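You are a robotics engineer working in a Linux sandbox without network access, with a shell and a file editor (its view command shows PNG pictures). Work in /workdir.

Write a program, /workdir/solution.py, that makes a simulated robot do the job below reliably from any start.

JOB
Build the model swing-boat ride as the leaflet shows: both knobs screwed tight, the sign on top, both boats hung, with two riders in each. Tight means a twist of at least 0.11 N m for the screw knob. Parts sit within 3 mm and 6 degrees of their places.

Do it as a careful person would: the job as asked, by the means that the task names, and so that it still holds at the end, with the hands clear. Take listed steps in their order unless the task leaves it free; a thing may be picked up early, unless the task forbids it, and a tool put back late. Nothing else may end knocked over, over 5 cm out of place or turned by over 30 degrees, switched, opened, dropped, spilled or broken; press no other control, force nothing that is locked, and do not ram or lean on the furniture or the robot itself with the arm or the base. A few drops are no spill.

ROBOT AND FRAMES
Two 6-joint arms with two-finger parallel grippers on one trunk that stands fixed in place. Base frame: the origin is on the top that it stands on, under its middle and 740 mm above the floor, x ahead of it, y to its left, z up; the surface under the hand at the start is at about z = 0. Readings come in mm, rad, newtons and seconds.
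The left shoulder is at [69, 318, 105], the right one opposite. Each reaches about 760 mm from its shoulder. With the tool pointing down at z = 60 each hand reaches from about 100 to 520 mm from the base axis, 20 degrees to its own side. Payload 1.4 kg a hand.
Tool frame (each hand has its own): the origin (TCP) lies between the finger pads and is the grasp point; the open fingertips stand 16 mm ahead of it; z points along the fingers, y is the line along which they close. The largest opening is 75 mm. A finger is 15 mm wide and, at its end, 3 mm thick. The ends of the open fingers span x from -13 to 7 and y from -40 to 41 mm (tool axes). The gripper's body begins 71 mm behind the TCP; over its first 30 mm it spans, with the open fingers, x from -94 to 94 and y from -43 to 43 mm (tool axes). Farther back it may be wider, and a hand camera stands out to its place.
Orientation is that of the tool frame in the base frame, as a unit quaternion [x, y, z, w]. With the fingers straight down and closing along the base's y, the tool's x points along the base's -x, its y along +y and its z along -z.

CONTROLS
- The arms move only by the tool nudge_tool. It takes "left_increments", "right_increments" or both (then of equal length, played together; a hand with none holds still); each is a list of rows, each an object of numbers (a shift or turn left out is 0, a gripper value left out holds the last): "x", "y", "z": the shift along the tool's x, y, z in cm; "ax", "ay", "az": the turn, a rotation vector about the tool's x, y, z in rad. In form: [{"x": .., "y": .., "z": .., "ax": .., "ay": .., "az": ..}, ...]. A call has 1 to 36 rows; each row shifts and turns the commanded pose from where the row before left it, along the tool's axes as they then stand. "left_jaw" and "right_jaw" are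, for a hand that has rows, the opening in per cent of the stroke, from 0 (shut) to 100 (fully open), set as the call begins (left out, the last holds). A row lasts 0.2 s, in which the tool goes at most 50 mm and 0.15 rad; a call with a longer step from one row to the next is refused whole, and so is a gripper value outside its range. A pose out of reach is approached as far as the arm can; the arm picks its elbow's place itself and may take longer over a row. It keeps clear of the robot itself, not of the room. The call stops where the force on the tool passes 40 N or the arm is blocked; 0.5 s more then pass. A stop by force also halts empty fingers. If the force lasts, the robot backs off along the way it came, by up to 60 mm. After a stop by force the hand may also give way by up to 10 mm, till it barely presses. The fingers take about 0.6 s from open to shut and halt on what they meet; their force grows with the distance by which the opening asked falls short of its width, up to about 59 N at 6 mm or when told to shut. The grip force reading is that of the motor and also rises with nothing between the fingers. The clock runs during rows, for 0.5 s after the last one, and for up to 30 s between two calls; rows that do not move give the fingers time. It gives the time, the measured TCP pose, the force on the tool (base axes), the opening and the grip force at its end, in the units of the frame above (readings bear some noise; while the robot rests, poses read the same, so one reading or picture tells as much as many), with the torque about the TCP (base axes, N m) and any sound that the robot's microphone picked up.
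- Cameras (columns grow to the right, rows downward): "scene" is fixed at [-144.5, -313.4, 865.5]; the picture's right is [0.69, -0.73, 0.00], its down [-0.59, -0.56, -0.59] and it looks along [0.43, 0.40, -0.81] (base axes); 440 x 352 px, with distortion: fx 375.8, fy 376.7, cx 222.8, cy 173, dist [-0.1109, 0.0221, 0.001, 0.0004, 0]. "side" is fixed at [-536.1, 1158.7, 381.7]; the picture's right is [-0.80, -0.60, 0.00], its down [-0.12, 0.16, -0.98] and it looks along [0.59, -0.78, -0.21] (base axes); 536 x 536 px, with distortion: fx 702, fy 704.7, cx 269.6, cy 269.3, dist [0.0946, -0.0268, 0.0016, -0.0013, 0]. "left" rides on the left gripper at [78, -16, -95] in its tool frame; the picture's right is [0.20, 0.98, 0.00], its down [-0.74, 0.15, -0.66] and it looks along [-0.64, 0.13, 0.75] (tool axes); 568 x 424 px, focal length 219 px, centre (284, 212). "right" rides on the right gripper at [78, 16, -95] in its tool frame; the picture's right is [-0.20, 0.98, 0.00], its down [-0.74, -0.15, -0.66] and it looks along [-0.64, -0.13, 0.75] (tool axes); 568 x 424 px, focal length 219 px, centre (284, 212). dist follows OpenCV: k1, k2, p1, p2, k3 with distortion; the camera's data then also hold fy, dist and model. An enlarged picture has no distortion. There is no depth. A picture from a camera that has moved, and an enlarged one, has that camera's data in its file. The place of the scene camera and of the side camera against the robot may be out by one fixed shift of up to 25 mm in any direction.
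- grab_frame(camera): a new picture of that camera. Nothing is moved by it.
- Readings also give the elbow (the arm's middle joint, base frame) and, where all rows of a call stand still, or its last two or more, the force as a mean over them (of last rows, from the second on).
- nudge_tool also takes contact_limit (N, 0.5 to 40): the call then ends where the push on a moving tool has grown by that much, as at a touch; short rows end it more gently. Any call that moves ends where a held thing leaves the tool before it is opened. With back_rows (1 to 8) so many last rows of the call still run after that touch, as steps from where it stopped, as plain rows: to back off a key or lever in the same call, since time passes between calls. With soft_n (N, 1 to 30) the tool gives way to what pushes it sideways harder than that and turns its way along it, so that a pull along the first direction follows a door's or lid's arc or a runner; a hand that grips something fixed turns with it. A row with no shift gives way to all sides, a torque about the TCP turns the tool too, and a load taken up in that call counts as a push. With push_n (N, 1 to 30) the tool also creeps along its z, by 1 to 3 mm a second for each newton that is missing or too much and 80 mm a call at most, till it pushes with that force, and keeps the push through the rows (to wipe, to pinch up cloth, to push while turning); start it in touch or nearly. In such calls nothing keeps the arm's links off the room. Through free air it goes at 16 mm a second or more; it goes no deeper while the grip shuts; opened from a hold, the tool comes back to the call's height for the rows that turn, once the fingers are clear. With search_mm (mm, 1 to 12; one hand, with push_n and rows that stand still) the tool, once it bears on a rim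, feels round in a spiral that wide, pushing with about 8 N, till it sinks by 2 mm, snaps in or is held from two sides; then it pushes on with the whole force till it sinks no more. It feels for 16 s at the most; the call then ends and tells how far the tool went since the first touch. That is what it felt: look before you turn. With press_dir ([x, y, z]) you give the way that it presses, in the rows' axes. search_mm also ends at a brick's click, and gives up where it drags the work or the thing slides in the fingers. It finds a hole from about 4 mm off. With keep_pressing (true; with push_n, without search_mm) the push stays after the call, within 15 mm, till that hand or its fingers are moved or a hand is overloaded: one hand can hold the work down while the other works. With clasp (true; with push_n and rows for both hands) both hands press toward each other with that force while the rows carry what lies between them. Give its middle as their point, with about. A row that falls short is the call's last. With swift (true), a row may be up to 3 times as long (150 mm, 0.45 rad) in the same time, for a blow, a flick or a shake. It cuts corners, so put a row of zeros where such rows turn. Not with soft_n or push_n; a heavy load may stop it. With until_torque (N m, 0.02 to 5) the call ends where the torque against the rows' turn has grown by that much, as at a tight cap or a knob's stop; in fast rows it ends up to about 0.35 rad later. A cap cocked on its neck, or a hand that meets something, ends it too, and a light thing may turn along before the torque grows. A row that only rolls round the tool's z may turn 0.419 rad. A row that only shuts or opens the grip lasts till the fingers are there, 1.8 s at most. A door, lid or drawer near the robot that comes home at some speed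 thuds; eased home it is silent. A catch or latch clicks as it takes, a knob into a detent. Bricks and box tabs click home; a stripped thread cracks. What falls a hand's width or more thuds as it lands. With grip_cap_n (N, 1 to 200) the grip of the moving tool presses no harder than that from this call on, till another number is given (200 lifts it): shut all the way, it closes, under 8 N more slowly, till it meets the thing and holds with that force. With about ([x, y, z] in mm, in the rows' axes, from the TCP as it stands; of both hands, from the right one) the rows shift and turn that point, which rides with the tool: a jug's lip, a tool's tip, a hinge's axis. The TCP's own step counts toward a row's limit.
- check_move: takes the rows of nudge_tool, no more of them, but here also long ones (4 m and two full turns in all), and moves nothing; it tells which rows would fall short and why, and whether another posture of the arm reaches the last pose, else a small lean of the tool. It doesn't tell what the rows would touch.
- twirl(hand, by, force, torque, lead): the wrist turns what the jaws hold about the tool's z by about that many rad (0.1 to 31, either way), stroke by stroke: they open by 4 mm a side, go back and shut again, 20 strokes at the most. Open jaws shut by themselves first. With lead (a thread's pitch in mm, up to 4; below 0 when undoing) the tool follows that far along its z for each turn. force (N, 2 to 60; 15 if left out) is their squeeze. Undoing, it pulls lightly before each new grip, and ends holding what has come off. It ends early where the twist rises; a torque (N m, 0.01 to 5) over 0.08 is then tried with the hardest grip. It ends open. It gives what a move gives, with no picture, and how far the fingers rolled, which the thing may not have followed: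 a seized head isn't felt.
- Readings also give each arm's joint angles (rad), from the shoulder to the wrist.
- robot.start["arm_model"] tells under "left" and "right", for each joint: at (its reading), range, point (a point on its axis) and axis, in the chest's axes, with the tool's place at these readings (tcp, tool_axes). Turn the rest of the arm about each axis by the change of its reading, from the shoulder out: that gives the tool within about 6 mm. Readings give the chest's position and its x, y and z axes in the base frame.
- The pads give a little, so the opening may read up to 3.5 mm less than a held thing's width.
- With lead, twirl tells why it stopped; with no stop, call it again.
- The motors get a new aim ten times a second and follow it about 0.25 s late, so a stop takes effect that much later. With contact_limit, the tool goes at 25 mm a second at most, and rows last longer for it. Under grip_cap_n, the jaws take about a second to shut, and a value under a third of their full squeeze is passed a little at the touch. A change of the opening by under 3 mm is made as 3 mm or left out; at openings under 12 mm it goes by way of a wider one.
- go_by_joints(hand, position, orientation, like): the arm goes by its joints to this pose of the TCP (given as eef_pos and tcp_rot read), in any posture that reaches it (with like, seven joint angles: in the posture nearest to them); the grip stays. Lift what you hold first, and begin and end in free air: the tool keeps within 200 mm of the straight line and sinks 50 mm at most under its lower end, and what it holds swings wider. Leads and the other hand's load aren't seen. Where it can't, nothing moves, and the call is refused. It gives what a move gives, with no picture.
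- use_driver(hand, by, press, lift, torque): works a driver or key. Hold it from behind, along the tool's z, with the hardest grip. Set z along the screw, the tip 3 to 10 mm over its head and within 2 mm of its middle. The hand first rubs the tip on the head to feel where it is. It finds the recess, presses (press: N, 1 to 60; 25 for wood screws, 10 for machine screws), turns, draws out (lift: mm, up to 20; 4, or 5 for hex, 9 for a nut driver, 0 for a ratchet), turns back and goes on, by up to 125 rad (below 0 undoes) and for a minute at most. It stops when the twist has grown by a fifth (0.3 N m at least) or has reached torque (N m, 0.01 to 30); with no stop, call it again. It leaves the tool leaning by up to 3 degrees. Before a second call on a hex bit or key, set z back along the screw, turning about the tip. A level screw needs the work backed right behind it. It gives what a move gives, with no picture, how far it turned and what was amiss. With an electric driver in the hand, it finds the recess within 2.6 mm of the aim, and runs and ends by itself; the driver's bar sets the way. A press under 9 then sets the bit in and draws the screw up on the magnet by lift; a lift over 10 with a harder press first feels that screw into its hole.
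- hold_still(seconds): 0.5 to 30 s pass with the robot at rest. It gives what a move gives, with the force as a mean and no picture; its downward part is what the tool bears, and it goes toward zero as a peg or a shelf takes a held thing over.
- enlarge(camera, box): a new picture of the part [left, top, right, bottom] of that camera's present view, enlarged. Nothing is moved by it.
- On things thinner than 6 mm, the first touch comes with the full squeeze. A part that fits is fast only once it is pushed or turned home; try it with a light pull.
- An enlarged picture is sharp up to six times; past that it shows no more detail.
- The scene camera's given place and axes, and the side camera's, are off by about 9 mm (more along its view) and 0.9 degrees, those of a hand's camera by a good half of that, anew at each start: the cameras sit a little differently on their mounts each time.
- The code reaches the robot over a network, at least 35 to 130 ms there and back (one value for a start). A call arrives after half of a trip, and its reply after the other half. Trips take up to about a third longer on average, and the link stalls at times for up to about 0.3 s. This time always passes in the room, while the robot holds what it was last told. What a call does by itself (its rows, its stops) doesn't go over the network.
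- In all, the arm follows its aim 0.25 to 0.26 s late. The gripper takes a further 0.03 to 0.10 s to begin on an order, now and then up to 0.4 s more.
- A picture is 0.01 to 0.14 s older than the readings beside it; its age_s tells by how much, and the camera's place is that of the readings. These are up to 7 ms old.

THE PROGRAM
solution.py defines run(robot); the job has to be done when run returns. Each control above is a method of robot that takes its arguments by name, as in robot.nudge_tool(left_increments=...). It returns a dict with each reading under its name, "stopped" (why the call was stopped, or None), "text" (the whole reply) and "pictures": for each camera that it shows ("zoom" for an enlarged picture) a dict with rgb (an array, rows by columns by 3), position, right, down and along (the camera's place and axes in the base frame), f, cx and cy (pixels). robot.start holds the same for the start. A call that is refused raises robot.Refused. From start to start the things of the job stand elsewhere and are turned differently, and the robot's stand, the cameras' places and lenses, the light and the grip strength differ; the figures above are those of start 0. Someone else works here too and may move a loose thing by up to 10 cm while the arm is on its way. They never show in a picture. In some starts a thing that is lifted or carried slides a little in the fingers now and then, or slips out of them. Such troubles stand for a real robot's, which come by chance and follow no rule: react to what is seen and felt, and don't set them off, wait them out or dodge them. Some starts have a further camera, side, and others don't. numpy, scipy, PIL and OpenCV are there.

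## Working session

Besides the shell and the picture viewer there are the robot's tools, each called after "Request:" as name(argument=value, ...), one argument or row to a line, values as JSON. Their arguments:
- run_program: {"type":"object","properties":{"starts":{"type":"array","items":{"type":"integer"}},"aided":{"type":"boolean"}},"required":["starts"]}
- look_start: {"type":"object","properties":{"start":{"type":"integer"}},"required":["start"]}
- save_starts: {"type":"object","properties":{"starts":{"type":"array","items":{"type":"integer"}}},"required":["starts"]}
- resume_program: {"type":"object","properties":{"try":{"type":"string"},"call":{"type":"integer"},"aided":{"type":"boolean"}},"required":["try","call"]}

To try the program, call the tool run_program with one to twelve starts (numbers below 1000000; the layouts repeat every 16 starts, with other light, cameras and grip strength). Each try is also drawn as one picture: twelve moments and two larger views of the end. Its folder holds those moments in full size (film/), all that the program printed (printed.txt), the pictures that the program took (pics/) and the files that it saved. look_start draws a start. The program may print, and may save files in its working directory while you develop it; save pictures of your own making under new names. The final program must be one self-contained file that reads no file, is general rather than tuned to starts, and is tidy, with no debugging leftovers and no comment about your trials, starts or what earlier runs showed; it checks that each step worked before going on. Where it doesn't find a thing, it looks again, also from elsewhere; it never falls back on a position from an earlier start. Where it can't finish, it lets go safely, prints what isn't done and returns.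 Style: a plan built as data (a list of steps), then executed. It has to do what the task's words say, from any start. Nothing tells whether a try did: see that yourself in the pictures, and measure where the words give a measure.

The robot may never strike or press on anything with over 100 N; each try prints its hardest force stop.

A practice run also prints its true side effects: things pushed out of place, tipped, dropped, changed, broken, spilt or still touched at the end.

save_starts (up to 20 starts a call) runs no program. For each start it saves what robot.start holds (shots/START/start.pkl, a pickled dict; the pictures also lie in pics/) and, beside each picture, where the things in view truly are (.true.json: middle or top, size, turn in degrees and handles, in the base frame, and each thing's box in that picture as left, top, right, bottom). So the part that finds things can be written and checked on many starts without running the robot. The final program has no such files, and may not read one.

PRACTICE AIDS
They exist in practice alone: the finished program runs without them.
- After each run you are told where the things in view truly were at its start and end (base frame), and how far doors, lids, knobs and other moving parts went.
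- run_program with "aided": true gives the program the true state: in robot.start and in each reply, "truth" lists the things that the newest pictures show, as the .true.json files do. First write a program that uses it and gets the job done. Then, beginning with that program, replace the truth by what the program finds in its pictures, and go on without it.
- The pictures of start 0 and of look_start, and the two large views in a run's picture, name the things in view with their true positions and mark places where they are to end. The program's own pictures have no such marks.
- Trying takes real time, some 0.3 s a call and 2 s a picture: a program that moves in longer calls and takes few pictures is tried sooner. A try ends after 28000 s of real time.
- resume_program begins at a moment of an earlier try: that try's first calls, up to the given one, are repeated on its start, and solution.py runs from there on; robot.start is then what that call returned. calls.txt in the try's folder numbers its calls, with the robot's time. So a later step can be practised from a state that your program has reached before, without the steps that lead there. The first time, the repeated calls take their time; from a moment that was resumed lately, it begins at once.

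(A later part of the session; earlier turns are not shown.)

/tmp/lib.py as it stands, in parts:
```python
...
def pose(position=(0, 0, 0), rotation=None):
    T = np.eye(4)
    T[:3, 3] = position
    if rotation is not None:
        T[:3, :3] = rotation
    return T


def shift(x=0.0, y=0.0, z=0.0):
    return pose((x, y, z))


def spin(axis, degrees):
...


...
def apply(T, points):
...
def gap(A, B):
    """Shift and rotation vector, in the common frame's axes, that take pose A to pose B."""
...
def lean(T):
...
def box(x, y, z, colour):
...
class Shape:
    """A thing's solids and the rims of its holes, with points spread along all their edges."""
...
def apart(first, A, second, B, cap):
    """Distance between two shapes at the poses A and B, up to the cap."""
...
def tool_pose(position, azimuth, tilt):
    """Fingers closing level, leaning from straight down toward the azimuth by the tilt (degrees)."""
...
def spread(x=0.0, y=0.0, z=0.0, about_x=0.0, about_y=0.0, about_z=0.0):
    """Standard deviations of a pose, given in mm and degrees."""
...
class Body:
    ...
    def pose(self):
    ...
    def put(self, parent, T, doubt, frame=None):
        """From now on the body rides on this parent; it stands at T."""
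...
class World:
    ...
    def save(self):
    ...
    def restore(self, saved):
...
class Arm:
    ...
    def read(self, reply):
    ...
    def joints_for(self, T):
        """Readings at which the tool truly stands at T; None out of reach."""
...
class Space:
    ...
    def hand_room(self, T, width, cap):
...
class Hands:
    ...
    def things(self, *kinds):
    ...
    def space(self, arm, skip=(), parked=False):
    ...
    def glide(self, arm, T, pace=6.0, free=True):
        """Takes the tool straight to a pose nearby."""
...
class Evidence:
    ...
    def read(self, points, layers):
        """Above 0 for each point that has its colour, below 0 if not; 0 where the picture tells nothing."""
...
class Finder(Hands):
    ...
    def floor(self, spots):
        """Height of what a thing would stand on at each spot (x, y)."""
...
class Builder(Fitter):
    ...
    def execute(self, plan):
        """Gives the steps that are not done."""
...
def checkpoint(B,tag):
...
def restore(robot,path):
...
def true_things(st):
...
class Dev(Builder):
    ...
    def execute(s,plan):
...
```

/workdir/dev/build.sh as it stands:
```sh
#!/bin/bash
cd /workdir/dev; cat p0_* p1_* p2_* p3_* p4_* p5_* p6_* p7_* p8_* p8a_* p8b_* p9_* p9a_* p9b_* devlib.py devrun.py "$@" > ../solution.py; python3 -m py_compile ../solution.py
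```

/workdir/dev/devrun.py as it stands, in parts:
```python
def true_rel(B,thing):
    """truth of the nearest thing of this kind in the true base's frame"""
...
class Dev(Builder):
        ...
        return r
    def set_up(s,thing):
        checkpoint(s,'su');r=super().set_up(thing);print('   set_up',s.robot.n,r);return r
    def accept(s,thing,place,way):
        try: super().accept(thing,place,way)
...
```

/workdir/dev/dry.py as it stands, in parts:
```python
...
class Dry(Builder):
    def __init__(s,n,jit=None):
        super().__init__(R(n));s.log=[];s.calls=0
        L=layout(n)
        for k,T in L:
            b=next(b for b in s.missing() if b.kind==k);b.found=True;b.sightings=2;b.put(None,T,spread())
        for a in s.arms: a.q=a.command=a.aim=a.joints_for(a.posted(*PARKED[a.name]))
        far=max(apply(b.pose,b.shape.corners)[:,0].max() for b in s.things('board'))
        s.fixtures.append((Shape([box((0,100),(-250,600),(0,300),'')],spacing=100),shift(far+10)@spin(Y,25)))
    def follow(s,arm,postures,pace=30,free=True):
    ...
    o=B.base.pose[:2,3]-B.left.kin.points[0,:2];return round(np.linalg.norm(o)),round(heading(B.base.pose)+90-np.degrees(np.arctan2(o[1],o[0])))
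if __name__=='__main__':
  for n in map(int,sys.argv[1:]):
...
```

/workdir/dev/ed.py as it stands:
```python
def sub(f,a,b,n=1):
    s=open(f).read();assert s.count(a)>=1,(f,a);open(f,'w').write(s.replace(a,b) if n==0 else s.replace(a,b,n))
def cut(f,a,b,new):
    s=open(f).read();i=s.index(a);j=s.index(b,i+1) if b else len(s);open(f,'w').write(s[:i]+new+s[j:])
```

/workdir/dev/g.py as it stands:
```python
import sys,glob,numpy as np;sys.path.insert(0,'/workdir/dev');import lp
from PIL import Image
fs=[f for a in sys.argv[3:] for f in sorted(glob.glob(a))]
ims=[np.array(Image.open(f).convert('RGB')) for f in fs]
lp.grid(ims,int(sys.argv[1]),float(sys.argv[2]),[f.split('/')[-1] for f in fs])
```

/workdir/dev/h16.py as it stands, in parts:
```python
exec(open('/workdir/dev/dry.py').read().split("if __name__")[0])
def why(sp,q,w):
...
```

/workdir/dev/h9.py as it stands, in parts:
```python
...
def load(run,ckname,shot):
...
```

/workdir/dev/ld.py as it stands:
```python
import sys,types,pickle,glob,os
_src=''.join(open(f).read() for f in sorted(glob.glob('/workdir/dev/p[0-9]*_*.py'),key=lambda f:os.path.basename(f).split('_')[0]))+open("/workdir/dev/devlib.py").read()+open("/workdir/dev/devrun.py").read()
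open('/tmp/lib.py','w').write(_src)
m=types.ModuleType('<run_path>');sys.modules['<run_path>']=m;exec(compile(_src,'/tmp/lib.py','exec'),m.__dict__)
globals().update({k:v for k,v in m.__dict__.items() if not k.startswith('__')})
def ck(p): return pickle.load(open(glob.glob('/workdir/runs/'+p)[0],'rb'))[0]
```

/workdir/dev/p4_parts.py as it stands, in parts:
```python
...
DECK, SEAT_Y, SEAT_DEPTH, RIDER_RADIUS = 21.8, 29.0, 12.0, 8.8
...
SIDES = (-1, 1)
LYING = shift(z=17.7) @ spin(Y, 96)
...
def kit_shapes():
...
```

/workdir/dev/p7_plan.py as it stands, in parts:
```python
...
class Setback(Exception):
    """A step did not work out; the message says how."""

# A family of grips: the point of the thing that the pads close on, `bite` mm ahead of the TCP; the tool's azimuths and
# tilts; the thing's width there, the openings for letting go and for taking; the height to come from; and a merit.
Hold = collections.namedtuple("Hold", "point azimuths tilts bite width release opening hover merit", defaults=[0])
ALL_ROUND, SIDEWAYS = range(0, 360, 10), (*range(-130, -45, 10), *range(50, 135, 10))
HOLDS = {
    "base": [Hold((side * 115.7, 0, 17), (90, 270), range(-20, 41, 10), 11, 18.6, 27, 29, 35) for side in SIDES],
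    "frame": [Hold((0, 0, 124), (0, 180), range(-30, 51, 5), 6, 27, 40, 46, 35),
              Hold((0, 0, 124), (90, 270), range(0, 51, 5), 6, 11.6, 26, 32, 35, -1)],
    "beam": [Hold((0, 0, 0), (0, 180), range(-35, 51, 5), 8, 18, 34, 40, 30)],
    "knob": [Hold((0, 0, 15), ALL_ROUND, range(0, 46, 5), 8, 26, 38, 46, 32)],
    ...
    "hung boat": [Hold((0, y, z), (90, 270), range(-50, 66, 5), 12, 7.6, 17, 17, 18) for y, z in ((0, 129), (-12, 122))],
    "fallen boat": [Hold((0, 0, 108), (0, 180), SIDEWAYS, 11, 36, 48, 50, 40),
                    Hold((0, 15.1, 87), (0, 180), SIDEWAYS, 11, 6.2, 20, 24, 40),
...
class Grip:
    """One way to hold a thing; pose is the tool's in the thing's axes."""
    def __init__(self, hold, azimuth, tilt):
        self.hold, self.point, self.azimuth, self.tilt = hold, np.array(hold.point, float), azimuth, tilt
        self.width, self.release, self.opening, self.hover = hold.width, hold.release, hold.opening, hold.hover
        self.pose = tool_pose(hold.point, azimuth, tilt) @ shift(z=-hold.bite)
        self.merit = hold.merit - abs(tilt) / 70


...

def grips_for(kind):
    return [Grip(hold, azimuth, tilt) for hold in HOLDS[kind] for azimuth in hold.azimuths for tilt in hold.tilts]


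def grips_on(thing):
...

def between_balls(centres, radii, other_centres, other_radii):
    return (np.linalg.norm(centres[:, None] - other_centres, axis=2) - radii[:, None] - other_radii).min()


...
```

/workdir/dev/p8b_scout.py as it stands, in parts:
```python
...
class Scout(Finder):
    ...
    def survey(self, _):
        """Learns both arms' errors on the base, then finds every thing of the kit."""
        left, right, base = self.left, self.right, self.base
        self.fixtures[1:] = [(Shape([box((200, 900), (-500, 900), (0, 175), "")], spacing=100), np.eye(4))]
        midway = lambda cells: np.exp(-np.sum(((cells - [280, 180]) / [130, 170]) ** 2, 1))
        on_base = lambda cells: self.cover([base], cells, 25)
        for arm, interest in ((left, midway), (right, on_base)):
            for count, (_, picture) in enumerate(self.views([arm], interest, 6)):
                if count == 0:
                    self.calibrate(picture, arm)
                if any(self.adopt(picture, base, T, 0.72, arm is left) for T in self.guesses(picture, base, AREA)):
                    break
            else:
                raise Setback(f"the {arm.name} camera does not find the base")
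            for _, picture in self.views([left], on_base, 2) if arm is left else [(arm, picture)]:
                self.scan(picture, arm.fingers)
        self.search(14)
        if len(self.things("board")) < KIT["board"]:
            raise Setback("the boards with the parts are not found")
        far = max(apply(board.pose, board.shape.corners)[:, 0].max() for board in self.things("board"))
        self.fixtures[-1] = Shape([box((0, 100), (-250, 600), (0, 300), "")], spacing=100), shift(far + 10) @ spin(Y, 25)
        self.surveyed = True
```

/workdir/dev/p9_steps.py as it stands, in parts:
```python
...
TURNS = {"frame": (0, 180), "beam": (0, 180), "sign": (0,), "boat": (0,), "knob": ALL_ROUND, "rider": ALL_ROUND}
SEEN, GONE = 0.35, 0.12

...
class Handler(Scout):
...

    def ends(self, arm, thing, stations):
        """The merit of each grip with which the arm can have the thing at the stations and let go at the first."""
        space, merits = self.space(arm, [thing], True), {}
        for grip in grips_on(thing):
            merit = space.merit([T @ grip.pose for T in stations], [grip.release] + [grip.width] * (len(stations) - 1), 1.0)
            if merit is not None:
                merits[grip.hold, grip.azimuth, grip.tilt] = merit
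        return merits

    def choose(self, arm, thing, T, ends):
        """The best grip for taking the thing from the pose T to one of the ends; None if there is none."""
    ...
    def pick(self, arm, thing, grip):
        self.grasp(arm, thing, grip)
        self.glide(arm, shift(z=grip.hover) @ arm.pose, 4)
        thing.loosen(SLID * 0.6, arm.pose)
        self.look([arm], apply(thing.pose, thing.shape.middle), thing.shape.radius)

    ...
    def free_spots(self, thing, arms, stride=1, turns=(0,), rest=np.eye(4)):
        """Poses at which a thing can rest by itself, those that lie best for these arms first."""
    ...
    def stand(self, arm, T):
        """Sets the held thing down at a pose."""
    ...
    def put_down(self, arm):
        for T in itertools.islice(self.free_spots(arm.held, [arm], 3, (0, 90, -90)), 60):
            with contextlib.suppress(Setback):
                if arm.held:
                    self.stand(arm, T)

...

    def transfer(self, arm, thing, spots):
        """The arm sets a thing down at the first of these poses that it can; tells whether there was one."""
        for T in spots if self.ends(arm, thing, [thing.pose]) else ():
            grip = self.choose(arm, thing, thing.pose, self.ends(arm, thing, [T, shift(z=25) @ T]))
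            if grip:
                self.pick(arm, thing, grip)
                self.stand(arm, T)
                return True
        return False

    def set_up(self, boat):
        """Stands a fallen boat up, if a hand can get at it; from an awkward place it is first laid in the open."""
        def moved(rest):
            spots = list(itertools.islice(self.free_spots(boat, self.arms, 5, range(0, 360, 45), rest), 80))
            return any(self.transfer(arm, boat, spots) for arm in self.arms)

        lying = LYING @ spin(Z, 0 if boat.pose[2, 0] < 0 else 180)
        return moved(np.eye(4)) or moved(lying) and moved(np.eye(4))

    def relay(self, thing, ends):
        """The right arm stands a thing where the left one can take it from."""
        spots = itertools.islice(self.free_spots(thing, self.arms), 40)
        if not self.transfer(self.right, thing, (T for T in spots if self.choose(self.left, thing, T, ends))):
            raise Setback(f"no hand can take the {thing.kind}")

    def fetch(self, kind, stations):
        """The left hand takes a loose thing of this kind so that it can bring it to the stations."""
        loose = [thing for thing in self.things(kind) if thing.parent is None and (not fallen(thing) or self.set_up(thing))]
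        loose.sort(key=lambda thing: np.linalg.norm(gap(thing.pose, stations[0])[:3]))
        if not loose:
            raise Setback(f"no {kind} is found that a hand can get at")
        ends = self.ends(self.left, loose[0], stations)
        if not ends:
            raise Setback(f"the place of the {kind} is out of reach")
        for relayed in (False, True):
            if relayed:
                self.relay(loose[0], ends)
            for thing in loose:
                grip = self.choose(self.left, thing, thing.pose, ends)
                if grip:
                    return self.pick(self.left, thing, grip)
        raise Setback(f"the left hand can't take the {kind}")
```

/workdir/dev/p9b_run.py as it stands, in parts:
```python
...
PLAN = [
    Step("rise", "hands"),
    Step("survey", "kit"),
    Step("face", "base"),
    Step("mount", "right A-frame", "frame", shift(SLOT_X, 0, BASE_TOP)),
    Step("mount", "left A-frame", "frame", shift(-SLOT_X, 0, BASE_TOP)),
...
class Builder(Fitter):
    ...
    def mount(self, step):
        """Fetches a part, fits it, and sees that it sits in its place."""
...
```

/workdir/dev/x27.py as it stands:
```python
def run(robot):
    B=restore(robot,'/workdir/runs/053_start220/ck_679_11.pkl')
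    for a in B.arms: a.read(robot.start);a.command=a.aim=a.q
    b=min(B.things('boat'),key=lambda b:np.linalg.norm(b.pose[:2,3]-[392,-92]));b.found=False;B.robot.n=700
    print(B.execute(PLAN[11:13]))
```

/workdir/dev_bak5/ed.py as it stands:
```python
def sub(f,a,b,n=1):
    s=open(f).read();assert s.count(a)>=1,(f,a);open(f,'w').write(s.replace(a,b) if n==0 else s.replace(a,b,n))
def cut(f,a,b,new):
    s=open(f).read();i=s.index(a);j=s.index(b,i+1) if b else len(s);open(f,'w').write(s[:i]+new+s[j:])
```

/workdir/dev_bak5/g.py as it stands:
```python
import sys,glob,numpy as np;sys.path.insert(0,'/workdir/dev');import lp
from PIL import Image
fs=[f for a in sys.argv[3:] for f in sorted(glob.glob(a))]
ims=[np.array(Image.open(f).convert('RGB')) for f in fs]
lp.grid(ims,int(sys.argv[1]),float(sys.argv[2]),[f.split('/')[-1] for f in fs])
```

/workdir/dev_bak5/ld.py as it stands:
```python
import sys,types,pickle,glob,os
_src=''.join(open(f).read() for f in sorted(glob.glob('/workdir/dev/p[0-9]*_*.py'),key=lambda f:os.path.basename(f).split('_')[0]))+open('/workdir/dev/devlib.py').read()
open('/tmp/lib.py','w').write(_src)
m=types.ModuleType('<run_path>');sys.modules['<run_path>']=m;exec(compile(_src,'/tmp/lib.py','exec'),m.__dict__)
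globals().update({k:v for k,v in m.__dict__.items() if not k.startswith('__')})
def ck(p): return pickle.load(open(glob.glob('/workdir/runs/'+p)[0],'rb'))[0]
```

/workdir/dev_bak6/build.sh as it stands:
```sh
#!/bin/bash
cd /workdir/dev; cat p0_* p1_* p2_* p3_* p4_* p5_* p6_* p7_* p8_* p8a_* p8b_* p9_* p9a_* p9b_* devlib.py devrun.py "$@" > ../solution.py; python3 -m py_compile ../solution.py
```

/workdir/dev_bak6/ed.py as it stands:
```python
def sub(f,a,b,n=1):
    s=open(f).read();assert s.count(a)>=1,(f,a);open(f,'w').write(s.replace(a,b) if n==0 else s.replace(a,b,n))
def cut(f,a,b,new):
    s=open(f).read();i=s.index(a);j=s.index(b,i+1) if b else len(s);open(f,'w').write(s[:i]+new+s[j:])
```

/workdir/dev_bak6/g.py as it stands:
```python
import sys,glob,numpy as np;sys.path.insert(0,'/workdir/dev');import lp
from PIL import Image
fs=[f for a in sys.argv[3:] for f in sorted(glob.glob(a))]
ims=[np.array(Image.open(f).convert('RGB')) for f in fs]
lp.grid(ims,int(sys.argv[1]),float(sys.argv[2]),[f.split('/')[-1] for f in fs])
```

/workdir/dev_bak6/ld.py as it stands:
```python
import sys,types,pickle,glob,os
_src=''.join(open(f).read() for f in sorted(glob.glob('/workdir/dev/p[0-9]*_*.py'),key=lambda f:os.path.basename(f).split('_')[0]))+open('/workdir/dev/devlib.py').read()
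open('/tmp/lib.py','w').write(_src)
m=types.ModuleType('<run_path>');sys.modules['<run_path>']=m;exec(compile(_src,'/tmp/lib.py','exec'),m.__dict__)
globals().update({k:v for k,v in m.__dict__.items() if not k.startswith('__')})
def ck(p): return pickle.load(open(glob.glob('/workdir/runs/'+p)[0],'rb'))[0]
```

```bash
cd /workdir/dev && python3 - <<'E'
exec(open('/workdir/dev/ld.py').read())
import json
for n in range(16):
    tr={}
    for f in glob.glob(f'/workdir/shots/{n}/pics/*.true.json'):
        for t in json.load(open(f))['things']: tr[t['name']]=t
    L=true_things(list(tr.values()));sh=kit_shapes()
    far=[round(apply(T,sh[k].corners)[:,0].max()) for k,T in L if k in('board','base')]
    l=[t for k,t in tr.items() if 'leaf' in k];print(n,far,[{k:v for k,v in t.items() if k not in('box','name')} for t in l])
print(tr.keys())
E
python3 g.py 2 1.2 ../shots/12/pics/*scene.png ../shots/4/pics/*scene.png ../shots/4/pics/*side.png ../shots/0/pics/*side.png
```

```text
0 [454, 476, 426] []
1 [402, 420, 358] [{'centre': [545.0, 254.0, 133.0], 'size': [420.0, 193.0, 265.0], 'yaw': -91.0, 'tilt': 0, 'foot_top_z': [0.0, 265.0]}]
2 [450, 475, 403] [{'centre': [612.0, 62.0, 133.0], 'size': [420.0, 193.0, 265.0], 'yaw': -91.0, 'tilt': 0, 'foot_top_z': [0.0, 265.0]}]
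3 [469, 470, 390] []
4 [464, 472, 352] []
5 [469, 477, 377] [{'centre': [598.0, 305.0, 133.0], 'size': [420.0, 193.0, 265.0], 'yaw': -91.0, 'tilt': 0, 'foot_top_z': [0.0, 265.0]}]
6 [475, 478, 362] []
7 [457, 470, 417] [{'centre': [602.0, 234.0, 133.0], 'size': [420.0, 193.0, 265.0], 'yaw': -90.0, 'tilt': 0, 'foot_top_z': [0.0, 265.0]}]
8 [423, 421, 296] [{'centre': [556.0, 150.0, 133.0], 'size': [420.0, 193.0, 265.0], 'yaw': -92.0, 'tilt': 0, 'foot_top_z': [0.0, 265.0]}]
9 [443, 476, 368] []
10 [474, 470, 425] [{'centre': [603.0, 264.0, 133.0], 'size': [420.0, 193.0, 265.0], 'yaw': -89.0, 'tilt': 0, 'foot_top_z': [0.0, 265.0]}]
11 [462, 478, 390] [{'centre': [609.0, 265.0, 133.0], 'size': [420.0, 193.0, 265.0], 'yaw': -92.0, 'tilt': 0, 'foot_top_z': [0.0, 265.0]}]
12 [479, 471, 407] [{'centre': [598.0, 91.0, 133.0], 'size': [420.0, 193.0, 265.0], 'yaw': -92.0, 'tilt': 0, 'foot_top_z': [0.0, 265.0]}]
13 [427, 420, 381] [{'centre': [554.0, 228.0, 133.0], 'size': [420.0, 193.0, 265.0], 'yaw': -87.0, 'tilt': 0, 'foot_top_z': [0.0, 265.0]}]
14 [458, 474, 405] []
15 [446, 470, 385] [{'centre': [605.0, 95.0, 133.0], 'size': [420.0, 193.0, 265.0], 'yaw': -94.0, 'tilt': 0, 'foot_top_z': [0.0, 265.0]}]
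dict_keys(['ride base', 'a-frame', 'cross beam', 'swing boat', 'rider doll', 'ride sign', 'screw knob', 'boat board', 'frame board', 'swing-boat ride leaflet'])
```

View /tmp/m.png

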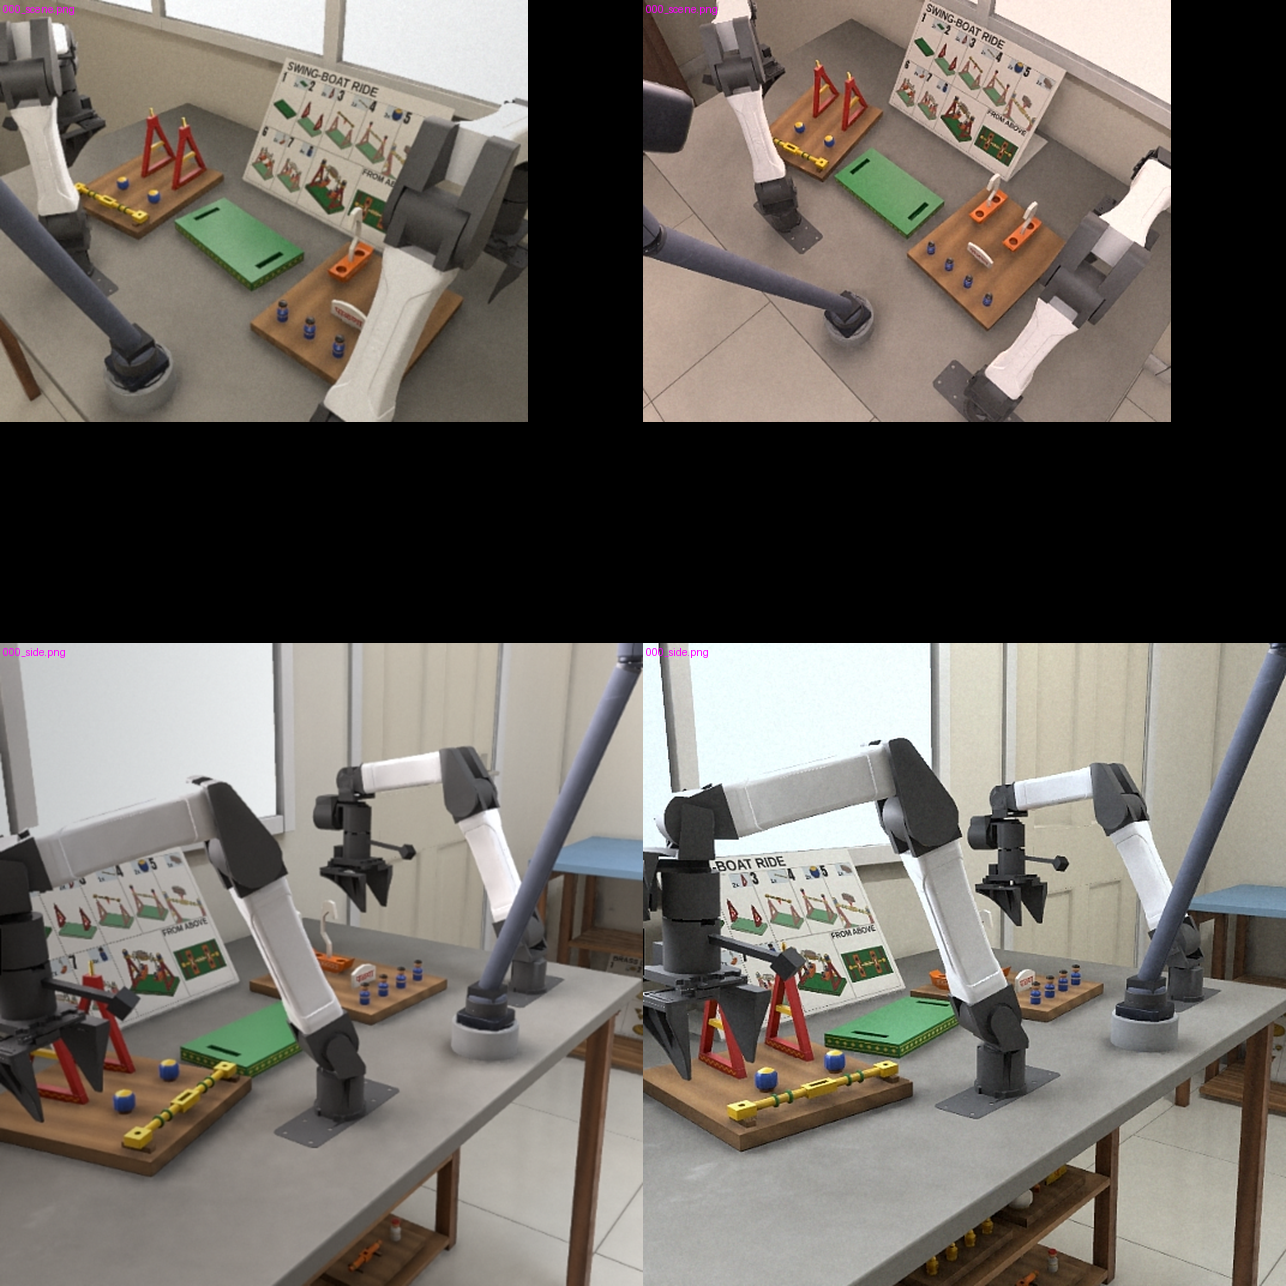

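```bash
cd /workdir/dev && cat > /tmp/e.py <<'E'
import sys;sys.path.insert(0,'/workdir/dev')
from ed import *
cut('p7_plan.py','# A family of grips','HOLDS = {','''# A family of grips: the point of the thing that the pads close on, `bite` mm ahead of the TCP; the tool's azimuths and
# tilts; the thing's width there, the openings for letting go and for taking; the height to come from; a merit; and
# the turn about the thing's y axis that gives the axes in which all this is told.
Hold = collections.namedtuple("Hold", "point azimuths tilts bite width release opening hover merit lying", defaults=[0, 0])
ALL_ROUND, ASLANT = range(0, 360, 10), range(-40, 41, 10)
''')
cut('p7_plan.py','    "fallen boat"','    "rider"','''    "fallen boat": [hold for s in SIDES for hold in (
        Hold((-s * 108, 0, 0), (0, 180), ASLANT, 11, 36, 48, 50, 40, 0, s * 90),
        Hold((-s * 87, 15.1, 0), (0, 180), ASLANT, 11, 6.2, 20, 24, 40, 0, s * 90),
        Hold((-s * 40, 0, 0), (0, 180), ASLANT, 8, 6, 20, 24, 40, 0, s * 90),
        *(Hold((-s * 10.9, y, 9), (90, 270), ASLANT, 12, DECK, 34, 38, 40, -0.5, s * 90) for y in (-20, 20)))],
''')
cut('p7_plan.py','        self.hold, self.point','def between_balls','''        axes = spin(Y, hold.lying)
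        self.hold, self.point, self.azimuth, self.tilt = hold, apply(axes, hold.point), azimuth, tilt
        self.width, self.release, self.opening, self.hover = hold.width, hold.release, hold.opening, hold.hover
        self.pose = axes @ tool_pose(hold.point, azimuth, tilt) @ shift(z=-hold.bite)
        self.merit = hold.merit - abs(tilt) / 70


def grips_for(holds):
    return [Grip(hold, azimuth, tilt) for hold in holds for azimuth in hold.azimuths for tilt in hold.tilts]


def fallen(thing):
    return thing.kind == "boat" and lean(thing.pose) > 35


''')
sub('p9b_run.py','grips_for(kind)','grips_for(HOLDS[kind])')
sub('p9_steps.py','def ends(self, arm, thing, stations):','def ends(self, arm, thing, stations, kind=None):')
sub('p9_steps.py','grips_on(thing)','grips_for(HOLDS[kind or thing.kind])')
sub('p9_steps.py','grips_on(thing)','grips_for(dict.fromkeys(hold for hold, _, _ in ends))')
cut('p9_steps.py','    def transfer(self',None,'''    def transfer(self, arm, thing, spots):
        """The arm sets a thing down at the first of these poses that it can; tells whether there was one."""
        kind = "fallen boat" if fallen(thing) else thing.kind
        for T in spots if self.ends(arm, thing, [thing.pose], kind) else ():
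            grip = self.choose(arm, thing, thing.pose, self.ends(arm, thing, [T, shift(z=25) @ T], kind))
            if grip:
                self.pick(arm, thing, grip)
                self.stand(arm, T)
                return True
        return False

    def relay(self, thing, ends):
        """Stands a thing where the left hand can take it; a fallen boat may first have to be brought into the open."""
        spots = lambda count, *options: itertools.islice(self.free_spots(thing, self.arms, *options), count)
        handy = lambda T: self.choose(self.left, thing, T, ends)
        stages = [filter(handy, spots(40)), filter(handy, spots(160, 5, EVERY_WAY))]
        if fallen(thing):
            stages += [spots(160, 5, EVERY_WAY), spots(80, 5, EVERY_WAY, LYING @ spin(Z, 180 * (thing.pose[2, 0] > 0)))]
        return any(self.transfer(arm, thing, poses)
                   for stage in stages for arm, poses in zip(self.arms[::-1], itertools.tee(stage)))

    def fetch(self, kind, stations):
        """The left hand takes a loose thing of this kind so that it can bring it to the stations."""
        loose = sorted((thing for thing in self.things(kind) if thing.parent is None),
                       key=lambda thing: (fallen(thing), np.linalg.norm(gap(thing.pose, stations[0])[:3])))
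        if not loose:
            raise Setback(f"no loose {kind} is found")
        ends = self.ends(self.left, loose[0], stations)
        if not ends:
            raise Setback(f"the place of the {kind} is out of reach")
        for relays in itertools.count():
            for thing in loose:
                grip = thing.found and self.choose(self.left, thing, thing.pose, ends)
                if grip:
                    return self.pick(self.left, thing, grip)
            if relays == 3 or not any(self.relay(thing, ends) for thing in loose if thing.found):
                raise Setback(f"no hand can take the {kind}")
''')
sub('p9_steps.py','''SEEN, GONE =''','''EVERY_WAY = 0, 45, -45, 90, -90, 135, -135, 180
SEEN, GONE =''')
sub('p9_steps.py','3, (0, 90, -90)), 60)','3, EVERY_WAY), 120)')
sub('p8b_scout.py','box((0, 100), (-250, 600), (0, 300), "")','box((0, 100), (-180, 600), (0, 300), "")')
sub('dry.py','(-250,600)','(-180,600)')
sub('devrun.py','''    def set_up(s,thing):
        checkpoint(s,'su');r=super().set_up(thing);print('   set_up',s.robot.n,r);return r
''','''    def relay(s,thing,ends):
        f=fallen(thing)
        if f: checkpoint(s,'su')
        r=super().relay(thing,ends)
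        if f: print('   relay of fallen',s.robot.n,r,true_rel(s,thing))
        return r
''')
E
python3 /tmp/e.py; cat > i2.py <<'E'
# random lying boats, dry
src=open('/workdir/dev/dry.py').read();exec(src[:src.index("if __name__")])
n=int(sys.argv[1]);B=Dry(n)
for st in PLAN[2:11]: getattr(B,st.action)(st)
saved=B.world.save();rng=np.random.default_rng(n);qs=[a.joints_for(a.parked) for a in B.arms]
F=B.fixtures[-1];real=shift(20)@F[1];B.fixtures[-1]=F[0],shift(float(os.environ.get('FX',0)))@F[1]
only=[int(a) for a in sys.argv[3:]]
for k in range(int(sys.argv[2])):
    B.world.restore(saved);B.log=[]
    for a,q in zip(B.arms,qs): a.q=a.command=a.aim=q;a.held=None
    b=max(B.things('boat'),key=lambda b:b.pose[1,3])
    while 1:
        c=rng.uniform([300,-280],[500,220]);T=shift(*c)@spin(Z,rng.uniform(0,360))@shift(-60)@LYING@spin(Z,180*rng.integers(2))
        f=B.floor(apply(T,b.shape.corners)[:,:2]);T=shift(z=f[:4].max()+.5)@T
        if all(apart(o.shape,o.pose,b.shape,T,5)>-1 for o in B.things() if o is not b) and np.ptp(f[:12])==0 and apart(F[0],real,b.shape,T,5)>0: break
    if only and k not in only: continue
    b.put(None,T,spread());t0=time.time();r=True
    try: B.mount(PLAN[11]);B.mount(PLAN[12])
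    except Setback as e: r=str(e)
    print(n,k,c.round(),round(np.degrees(np.arctan2(T[1,2],T[0,2]))),round(T[2,3]),r,' '.join(x for x in B.log if 'boa' in x or '!' in x),round(time.time()-t0),flush=True)
E
(OMP_NUM_THREADS=1 python3 i2.py 12 14 > /tmp/d1 2>&1 & OMP_NUM_THREADS=1 python3 i2.py 4 14 > /tmp/d2 2>&1; wait); cat /tmp/d1 /tmp/d2
```

```text
12 0 [323. 168.] -51 40 no hand can take the boat Rboa/t20[ 400. -187.] Lboa/t25[160.  -0.] 3
12 1 [ 314. -175.] 68 38 True Rboa/t20[ 400. -187.] Lboa/t25[160.  -0.] Rboa/t-10[ 291. -230.] Rboa/t20[ 340. -120.] Lboa/t30[160.  60.] 24
12 2 [421. -51.] 69 38 True Rboa/t20[ 400. -187.] Lboa/t25[160.  -0.] Lboa/t40[ 400. -107.] Lboa/t30[ 160. -100.] 22
12 3 [432. 216.] 68 18 True Rboa/t20[ 400. -187.] Lboa/t25[160.  -0.] Lboa/t-10[410. 161.] Lboa/t45[ 400. -100.] 6
12 4 [ 325. -107.] -77 38 True Rboa/t20[ 400. -187.] Lboa/t25[160.  -0.] Rboa/t-20[311. -48.] Lboa/t35[340. -80.] 5
12 5 [ 311. -212.] -63 38 True Rboa/t20[ 400. -187.] Lboa/t25[160.  -0.] Rboa/t-40[ 284. -158.] Lboa/t20[160.   0.] 5
12 6 [449. 122.] -60 18 True Rboa/t20[ 400. -187.] Lboa/t25[160.  -0.] Lboa/t30[419. 174.] Rboa/t-30[354. -54.] Lboa/t35[340. -80.] 30
12 7 [ 400. -129.] -166 38 True Rboa/t20[ 400. -187.] Lboa/t25[160.  -0.] Rboa/t40[ 458. -114.] Lboa/t45[ 340. -120.] 5
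12 8 [321. 184.] 77 40 the left arm has no room Rboa/t20[ 400. -187.] Lboa/t25[160.  -0.] Lboa/t-20[307. 125.] 7
12 9 [449. 187.] 99 18 True Rboa/t20[ 400. -187.] Lboa/t25[160.  -0.] Lboa/t-20[459. 128.] Lboa/t40[380. -80.] 6
12 10 [379. -76.] 141 38 True Rboa/t20[ 400. -187.] Lboa/t25[160.  -0.] Rboa/t20[ 426. -113.] Rboa/t20[ 360. -180.] Lboa/t30[160.  60.] 24
12 11 [ 337. -125.] 8 38 True Rboa/t20[ 400. -187.] Lboa/t25[160.  -0.] Rboa/t0[ 278. -133.] Lboa/t65[ 400. -200.] 8
12 12 [ 314. -103.] 116 38 True Rboa/t20[ 400. -187.] Lboa/t25[160.  -0.] Rboa/t-10[ 340. -157.] Rboa/t20[ 360. -180.] Lboa/t30[160.  60.] 23
12 13 [ 343. -134.] -10 38 True Rboa/t20[ 400. -187.] Lboa/t25[160.  -0.] Rboa/t0[ 284. -123.] Rboa/t-30[354. -54.] Rboa/t20[ 340. -120.] Lboa/t20[160.  -0.] 64
4 0 [338. -50.] 130 38 True Lboa/t60[ 394. -135.] Rboa/t-10[377. -96.] Lboa/t30[340. -20.] 4
4 1 [ 347. -241.] -76 38 True Lboa/t60[ 394. -135.] Rboa/t-30[ 333. -182.] Lboa/t35[160.  60.] 17
4 2 [348. -27.] 26 38 True Lboa/t60[ 394. -135.] Rboa/t0[293. -53.] Rboa/t10[427. -45.] Lboa/t55[ 340. -180.] 61
4 3 [377. -39.] 40 38 True Lboa/t60[ 394. -135.] Rboa/t0[331. -78.] Rboa/t10[427. -45.] Lboa/t55[ 340. -180.] 60
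4 4 [352. 168.] 48 40 the left arm has no room Lboa/t60[ 394. -135.] Lboa/t-20[312. 124.] 9
4 5 [345. -46.] 50 38 True Lboa/t60[ 394. -135.] Lboa/t-20[306. -92.] Lboa/t35[ 320. -100.] 19
4 6 [394. 169.] 13 40 no hand can take the boat Lboa/t60[ 394. -135.] 31
4 7 [ 328. -115.] -77 38 True Lboa/t60[ 394. -135.] Rboa/t-20[314. -57.] Lboa/t30[340. -20.] 4
4 8 [334. 179.] 2 40 no hand can take the boat Lboa/t60[ 394. -135.] 3
4 9 [387. -64.] -178 38 True Lboa/t60[ 394. -135.] Rboa/t40[447. -62.] Rboa/t20[ 340. -100.] Lboa/t35[ 320. -100.] 31
4 10 [312. -20.] 47 38 True Lboa/t60[ 394. -135.] Lboa/t-20[271. -64.] Lboa/t35[ 320. -100.] 23
4 11 [ 488. -250.] -150 18 True Lboa/t60[ 394. -135.] Rboa/t40[ 540. -220.] Lboa/t45[ 380. -100.] 7
4 12 [ 372. -278.] 165 18 True Lboa/t60[ 394. -135.] Rboa/t30[ 430. -294.] Lboa/t50[ 340. -160.] 8
4 13 [321. 218.] 61 40 the left arm has no room Lboa/t60[ 394. -135.] Lboa/t-30[292. 166.] 4
```

```bash
cd /workdir/dev && cat > /tmp/e.py <<'E'
import sys;sys.path.insert(0,'/workdir/dev')
from ed import *
sub('p9_steps.py','''        self.glide(arm, shift(z=grip.hover) @ arm.pose, 4)
''','''        space, lifts = self.space(arm), [shift(z=grip.hover * part) @ arm.pose for part in (1, 0.5, 0.2)]
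        self.glide(arm, max(lifts, key=lambda T: space.hand_room(T, arm.width, 3)), 4)
''')
E
python3 /tmp/e.py; (OMP_NUM_THREADS=1 python3 i2.py 12 14 0 8 > /tmp/d1 2>&1 & OMP_NUM_THREADS=1 python3 i2.py 4 14 4 6 8 13 > /tmp/d2 2>&1; wait); cat /tmp/d1 /tmp/d2; sed -i 's/key=lambda thing: (fallen(thing), np/key=lambda thing: (fallen(thing), np/' p9_steps.py; sed 's/try: B.mount(PLAN\[11\])/try: e=B.ends(B.left,b,[B.base.pose@PLAN[11].place@shift(*o) for o in WAYS["boat"].stations]);B.log.append("boa%s"%B.relay(b,e));B.mount(PLAN[11])/' i2.py > i3.py;  (OMP_NUM_THREADS=1 python3 i3.py 12 14 0 8 > /tmp/d1 2>&1 & OMP_NUM_THREADS=1 python3 i3.py 4 14 4 6 8 13 > /tmp/d2 2>&1; wait); cat /tmp/d1 /tmp/d2
```

```text
12 0 [323. 168.] -51 40 no hand can take the boat Rboa/t20[ 400. -187.] Lboa/t25[160.  -0.] 3
12 8 [321. 184.] 77 40 the left arm has no room Rboa/t20[ 400. -187.] Lboa/t25[160.  -0.] Lboa/t-20[307. 125.] 7
4 4 [352. 168.] 48 40 the left arm has no room Lboa/t60[ 394. -135.] Lboa/t-20[312. 124.] 9
4 6 [394. 169.] 13 40 no hand can take the boat Lboa/t60[ 394. -135.] 29
4 8 [334. 179.] 2 40 no hand can take the boat Lboa/t60[ 394. -135.] 3
4 13 [321. 218.] 61 40 the left arm has no room Lboa/t60[ 394. -135.] Lboa/t-30[292. 166.] 4
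12 0 [323. 168.] -51 40 no hand can take the boat boaFalse Rboa/t20[ 400. -187.] Lboa/t25[160.  -0.] 4
12 8 [321. 184.] 77 40 True Lboa/t-20[307. 125.] boaTrue Lboa/t35[ 160. -100.] Rboa/t20[ 400. -187.] Lboa/t20[160.  -0.] 7
4 4 [352. 168.] 48 40 True Lboa/t-20[312. 124.] boaTrue Lboa/t60[ 394. -135.] Rboa/t20[ 340. -260.] Lboa/t35[ 320. -100.] 20
4 6 [394. 169.] 13 40 no hand can take the boat boaFalse Lboa/t60[ 394. -135.] 98
4 8 [334. 179.] 2 40 no hand can take the boat boaFalse Lboa/t60[ 394. -135.] 4
4 13 [321. 218.] 61 40 True Lboa/t-30[292. 166.] boaTrue Lboa/t40[400. -20.] Lboa/t60[ 394. -135.] 7
```

```bash
cd /workdir/dev && cat > /tmp/e.py <<'E'
import sys;sys.path.insert(0,'/workdir/dev')
from ed import *
sub('p9_steps.py','space.hand_room(T, arm.width, 3)','space.hand_room(T, arm.width, 0.5)')
sub('p9_steps.py','key=lambda thing: (fallen(thing), np.linalg.norm(gap(thing.pose, stations[0])[:3])))','key=lambda thing: np.linalg.norm(gap(thing.pose, stations[0])[:3]))')
cut('p9_steps.py','        for relays in',None,'''        for _ in range(4):
            loose = [thing for thing in loose if thing.found]
            if any(self.relay(thing, ends) for thing in loose if fallen(thing)):
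                continue
            for thing in loose:
                grip = self.choose(self.left, thing, thing.pose, ends)
                if grip:
                    return self.pick(self.left, thing, grip)
            if not any(self.relay(thing, ends) for thing in loose if not fallen(thing)):
                break
        raise Setback(f"no hand can take the {kind}")
''')
sub('x27.py',"print(B.execute(PLAN[11:13]))","F=B.fixtures[-1];B.fixtures[-1]=Shape([box((0,100),(-180,600),(0,300),'')],spacing=100),F[1]\n    print(len(B.execute(PLAN[11:13])))")
E
python3 /tmp/e.py; ./build.sh x27.py
```

```text
(no output)
```

Request:
resume_program(
  try="053_start220",
  call=700,
  aided=true,
)

```text
start 220: the program ran to its end; ended at 1656 s after 212 calls; force stops 0; side effects: none; picture: runs/059_start220/film.png
truly, at the start (base frame, mm): ride base middle [329.0, 139.0, 11.0], turned -96.0 degrees; a-frame middle [392.0, 474.0, 91.0], turned -81.0 degrees; a-frame middle [406.0, 376.0, 91.0], turned -81.0 degrees; cross beam middle [213.0, 417.0, 34.0], turned -81.0 degrees; swing boat middle [397.0, -86.0, 88.0], turned -89.0 degrees; swing boat middle [399.0, -186.0, 88.0], turned -89.0 degrees; rider doll middle [227.0, -75.0, 39.0], turned -89.0 degrees; rider doll middle [228.0, -130.0, 39.0], turned -89.0 degrees; rider doll middle [229.0, -185.0, 39.0], turned -89.0 degrees; rider doll middle [231.0, -240.0, 39.0], turned -89.0 degrees; ride sign middle [294.0, -158.0, 33.0], turned -89.0 degrees; screw knob middle [278.0, 457.0, 34.0], turned -81.0 degrees; screw knob middle [293.0, 359.0, 34.0], turned -81.0 degrees; boat board middle [329.0, -158.0, 10.0], turned -89.0 degrees; frame board middle [322.0, 434.0, 14.0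], turned -81.0 degrees; swing-boat ride leaflet middle [598.0, 91.0, 133.0], turned -92.0 degrees
truly, at the end (base frame, mm): ride base middle [314.0, 154.0, 11.0], turned -78.0 degrees; a-frame middle [294.0, 251.0, 93.0], turned 102.0 degrees; a-frame middle [334.0, 57.0, 93.0], turned -78.0 degrees; cross beam middle [314.0, 154.0, 163.0], turned 102.0 degrees; swing boat middle [304.0, 202.0, 124.0], turned -78.0 degrees; swing boat middle [324.0, 105.0, 124.0], turned -78.0 degrees; rider doll middle [227.0, -75.0, 39.0], turned -89.0 degrees; rider doll middle [228.0, -130.0, 39.0], turned -89.0 degrees; rider doll middle [229.0, -185.0, 39.0], turned -89.0 degrees; rider doll middle [230.0, -240.0, 39.0], turned -89.0 degrees; ride sign middle [314.0, 153.0, 181.0], turned -78.0 degrees; screw knob middle [294.0, 251.0, 183.0], turned 160.0 degrees; screw knob middle [334.0, 57.0, 183.0], turned 67.0 degrees; boat board middle [329.0, -158.0, 10.0], turned -89.0 degrees; swing-boat ride leaflet middle [599.0, 91.0, 133.0], turned -91.0 degrees; frame board middle [322.0, 434.0, 14.0], turned -81.0 degrees
   relay of fallen 741 True true-est [-1.1 -0.  -0.4] tilt 96
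   # 765 STOPPED stopped in row 7 (right hand): the arm was blocked (forearm on something outside); the commanded pose is now the measured one
mount right boat: the right arm stopped: stopped in row 7 (right hand): the arm was blocked (forearm on something outside); the commanded pose is now the measured one
   recover at 765
mount left boat: the boat is not where it was
   recover at 843
0
```

```bash
cd /workdir/runs/059_start220 && grep -v "^      off" notes.txt | sed -n 14,75p | cut -c1-180; ls film | head -20
```

```text
    709 bas50 boa85 boa90 rid71 rid68 rid83 
   adopt 709 boat [444.  64.   0.] 0 False [392. -92.  88.] 0 
   adopt 709 boat [444.  70.  18.] 96 True [467.   7.   9.] 95 true-est [ 0.6 -3.9  1.9] tilt 96
    712 bas99 boa98 boa79 fra79 fra88 bea69 boa51 boa81 kno80 kno90 rid95 rid94 rid94 rid94 sig65 
   adopt 712 boat [445.  70.  16.] 94 False [465.   6.  11.] 94 
  grasp 712 right boat [445.  70.  16.] 180 30 6
    717 bas99 boa100 boa67 fra85 fra91 bea64 boa79 kno68 
   adopt 717 boat [445.  70.  17.] 95 False [464.   5.  11.] 95 
    718 bas97 boa80 
    722 bas93 boa93 boa53 fra90 fra56 bea50 boa62 
    725 boa100 boa43 fra100 boa70 
  width 5.2
    730 bas98 boa100 boa73 fra89 fra93 bea73 boa*78 kno71 true-est [ 0.4 -0.5  0.1] tilt 96
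    734 boa98 boa*77 boa42 true-est [-1.8  0.4 -0.9] tilt 96
    736 boa96 boa*70 true-est [-1.3 -0.3 -0.9] tilt 96
    741 boa99 boa71 boa50 
   adopt 741 boat [ 369. -358.   17.] 95 False [ 301. -361.   11.] 95 
  grasp 741 right boat [ 369. -358.   17.] 180 10 6.2
    745 boa100 boa84 boa59 
   adopt 745 boat [ 369. -358.   17.] 95 False [ 301. -361.   11.] 95 
    746 boa85 
    749 boa98 boa82 boa55 
    751 boa85 
  width 4.9
    755 boa99 boa*82 boa62 rid83 true-est [-1.8 -0.2 -1.2] tilt 95
    759 bas95 boa96 boa84 fra95 fra83 bea51 boa*69 boa65 kno48 kno57 rid48 rid73 rid72 rid79 sig74 true-est [-2.5  0.3 -1.9] tilt 0
    761 boa100 boa*39 true-est [-2.1  0.1 -1.1] tilt 1
  RECOVER 765
  grasp 766 right boat [ 392. -192.   20.] 90 20 7.6
    771 boa99 boa0 boa93 
    772 boa99 boa90 
    774 boa99 boa98 
    777 bas100 boa98 boa0 boa94 
  width 7.0
    781 boa99 boa0 boa*75 true-est [-0.8  0.1 -1. ] tilt 0
    785 bas88 boa98 boa87 fra77 fra70 bea53 boa2 boa*43 kno75 rid85 rid73 rid83 rid96 sig44 true-est [ 0.2  0.6 -1.5] tilt 1
    787 bas100 boa100 boa*27 rid100 true-est [ 0.8  1.  -1. ] tilt 1
    792 bas85 boa98 boa91 fra81 fra72 bea58 boa2 boa70 kno58 rid81 rid78 rid88 rid94 sig34 
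  grasp 792 left boat [160.   0.   0.] 90 25 7.6
    798 bas83 boa90 boa94 fra88 fra72 bea64 boa0 boa54 kno53 kno59 rid87 rid82 rid86 rid96 sig77 
    799 bas100 boa94 fra100 boa86 rid80 
    801 bas100 boa99 fra92 boa96 rid73 
    804 bas95 boa97 boa98 fra93 fra81 bea68 boa0 boa62 kno64 rid80 rid77 rid85 rid96 sig67 
  width 7.0
    808 bas89 boa94 boa96 fra95 fra70 bea53 boa0 boa*45 kno49 rid88 rid80 rid84 rid97 sig63 true-est [-0.9  0.3 -0.1] tilt 0
    813 bas100 boa98 boa98 fra0 fra81 bea84 boa*72 kno96 sig90 true-est [ 0.2 -1.7  0.6] tilt 1
    816 bas96 boa99 boa97 fra74 fra78 bea80 boa*57 kno87 kno74 sig89 true-est [ 0.1 -1.1 -0.4] tilt 1
    820 bas99 boa98 boa95 fra73 fra75 bea86 boa*60 kno90 kno84 sig86 true-est [-0.3 -1.2 -0.5] tilt 1
    824 bas98 boa98 boa98 fra91 fra78 bea79 boa*70 kno78 kno82 sig86 true-est [-0.2 -0.3 -0.6] tilt 0
    833 bas56 fra93 bea75 boa*80 kno73 sig78 boa98 fra90 true-est [ 0.  -0.2  0.3] tilt 0
    839 bas97 boa98 boa96 fra76 fra74 bea79 boa73 kno82 kno82 sig93 
  accept 839 0.73 true-est [ 0.1 -0.2  0.1] tilt 0
STEP left boat 839 154
  grasp 839 right boat [ 297. -362.   -0.] 270 20 7.6
    843 boa100 boa1 
   adopt 843 boat [ 277. -424.    0.] 0 True [ 279. -426.   68.] 0 true-est [-1.6  0.3 -0.3] tilt 0
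    843 boa100 boa91 
  RECOVER 843
  grasp 843 right boat [ 279. -426.    0.] 270 20 7.6
    847 boa99 boa93 
    848 boa93 
    850 boa96 
00_1341s.png
01_1341s.png
02_1414s.png
03_1414s.png
04_1489s.png
05_1489s.png
06_1571s.png
07_1571s.png
08_1656s.png
09_1656s.png
10_1656s.png
11_1656s.png
```

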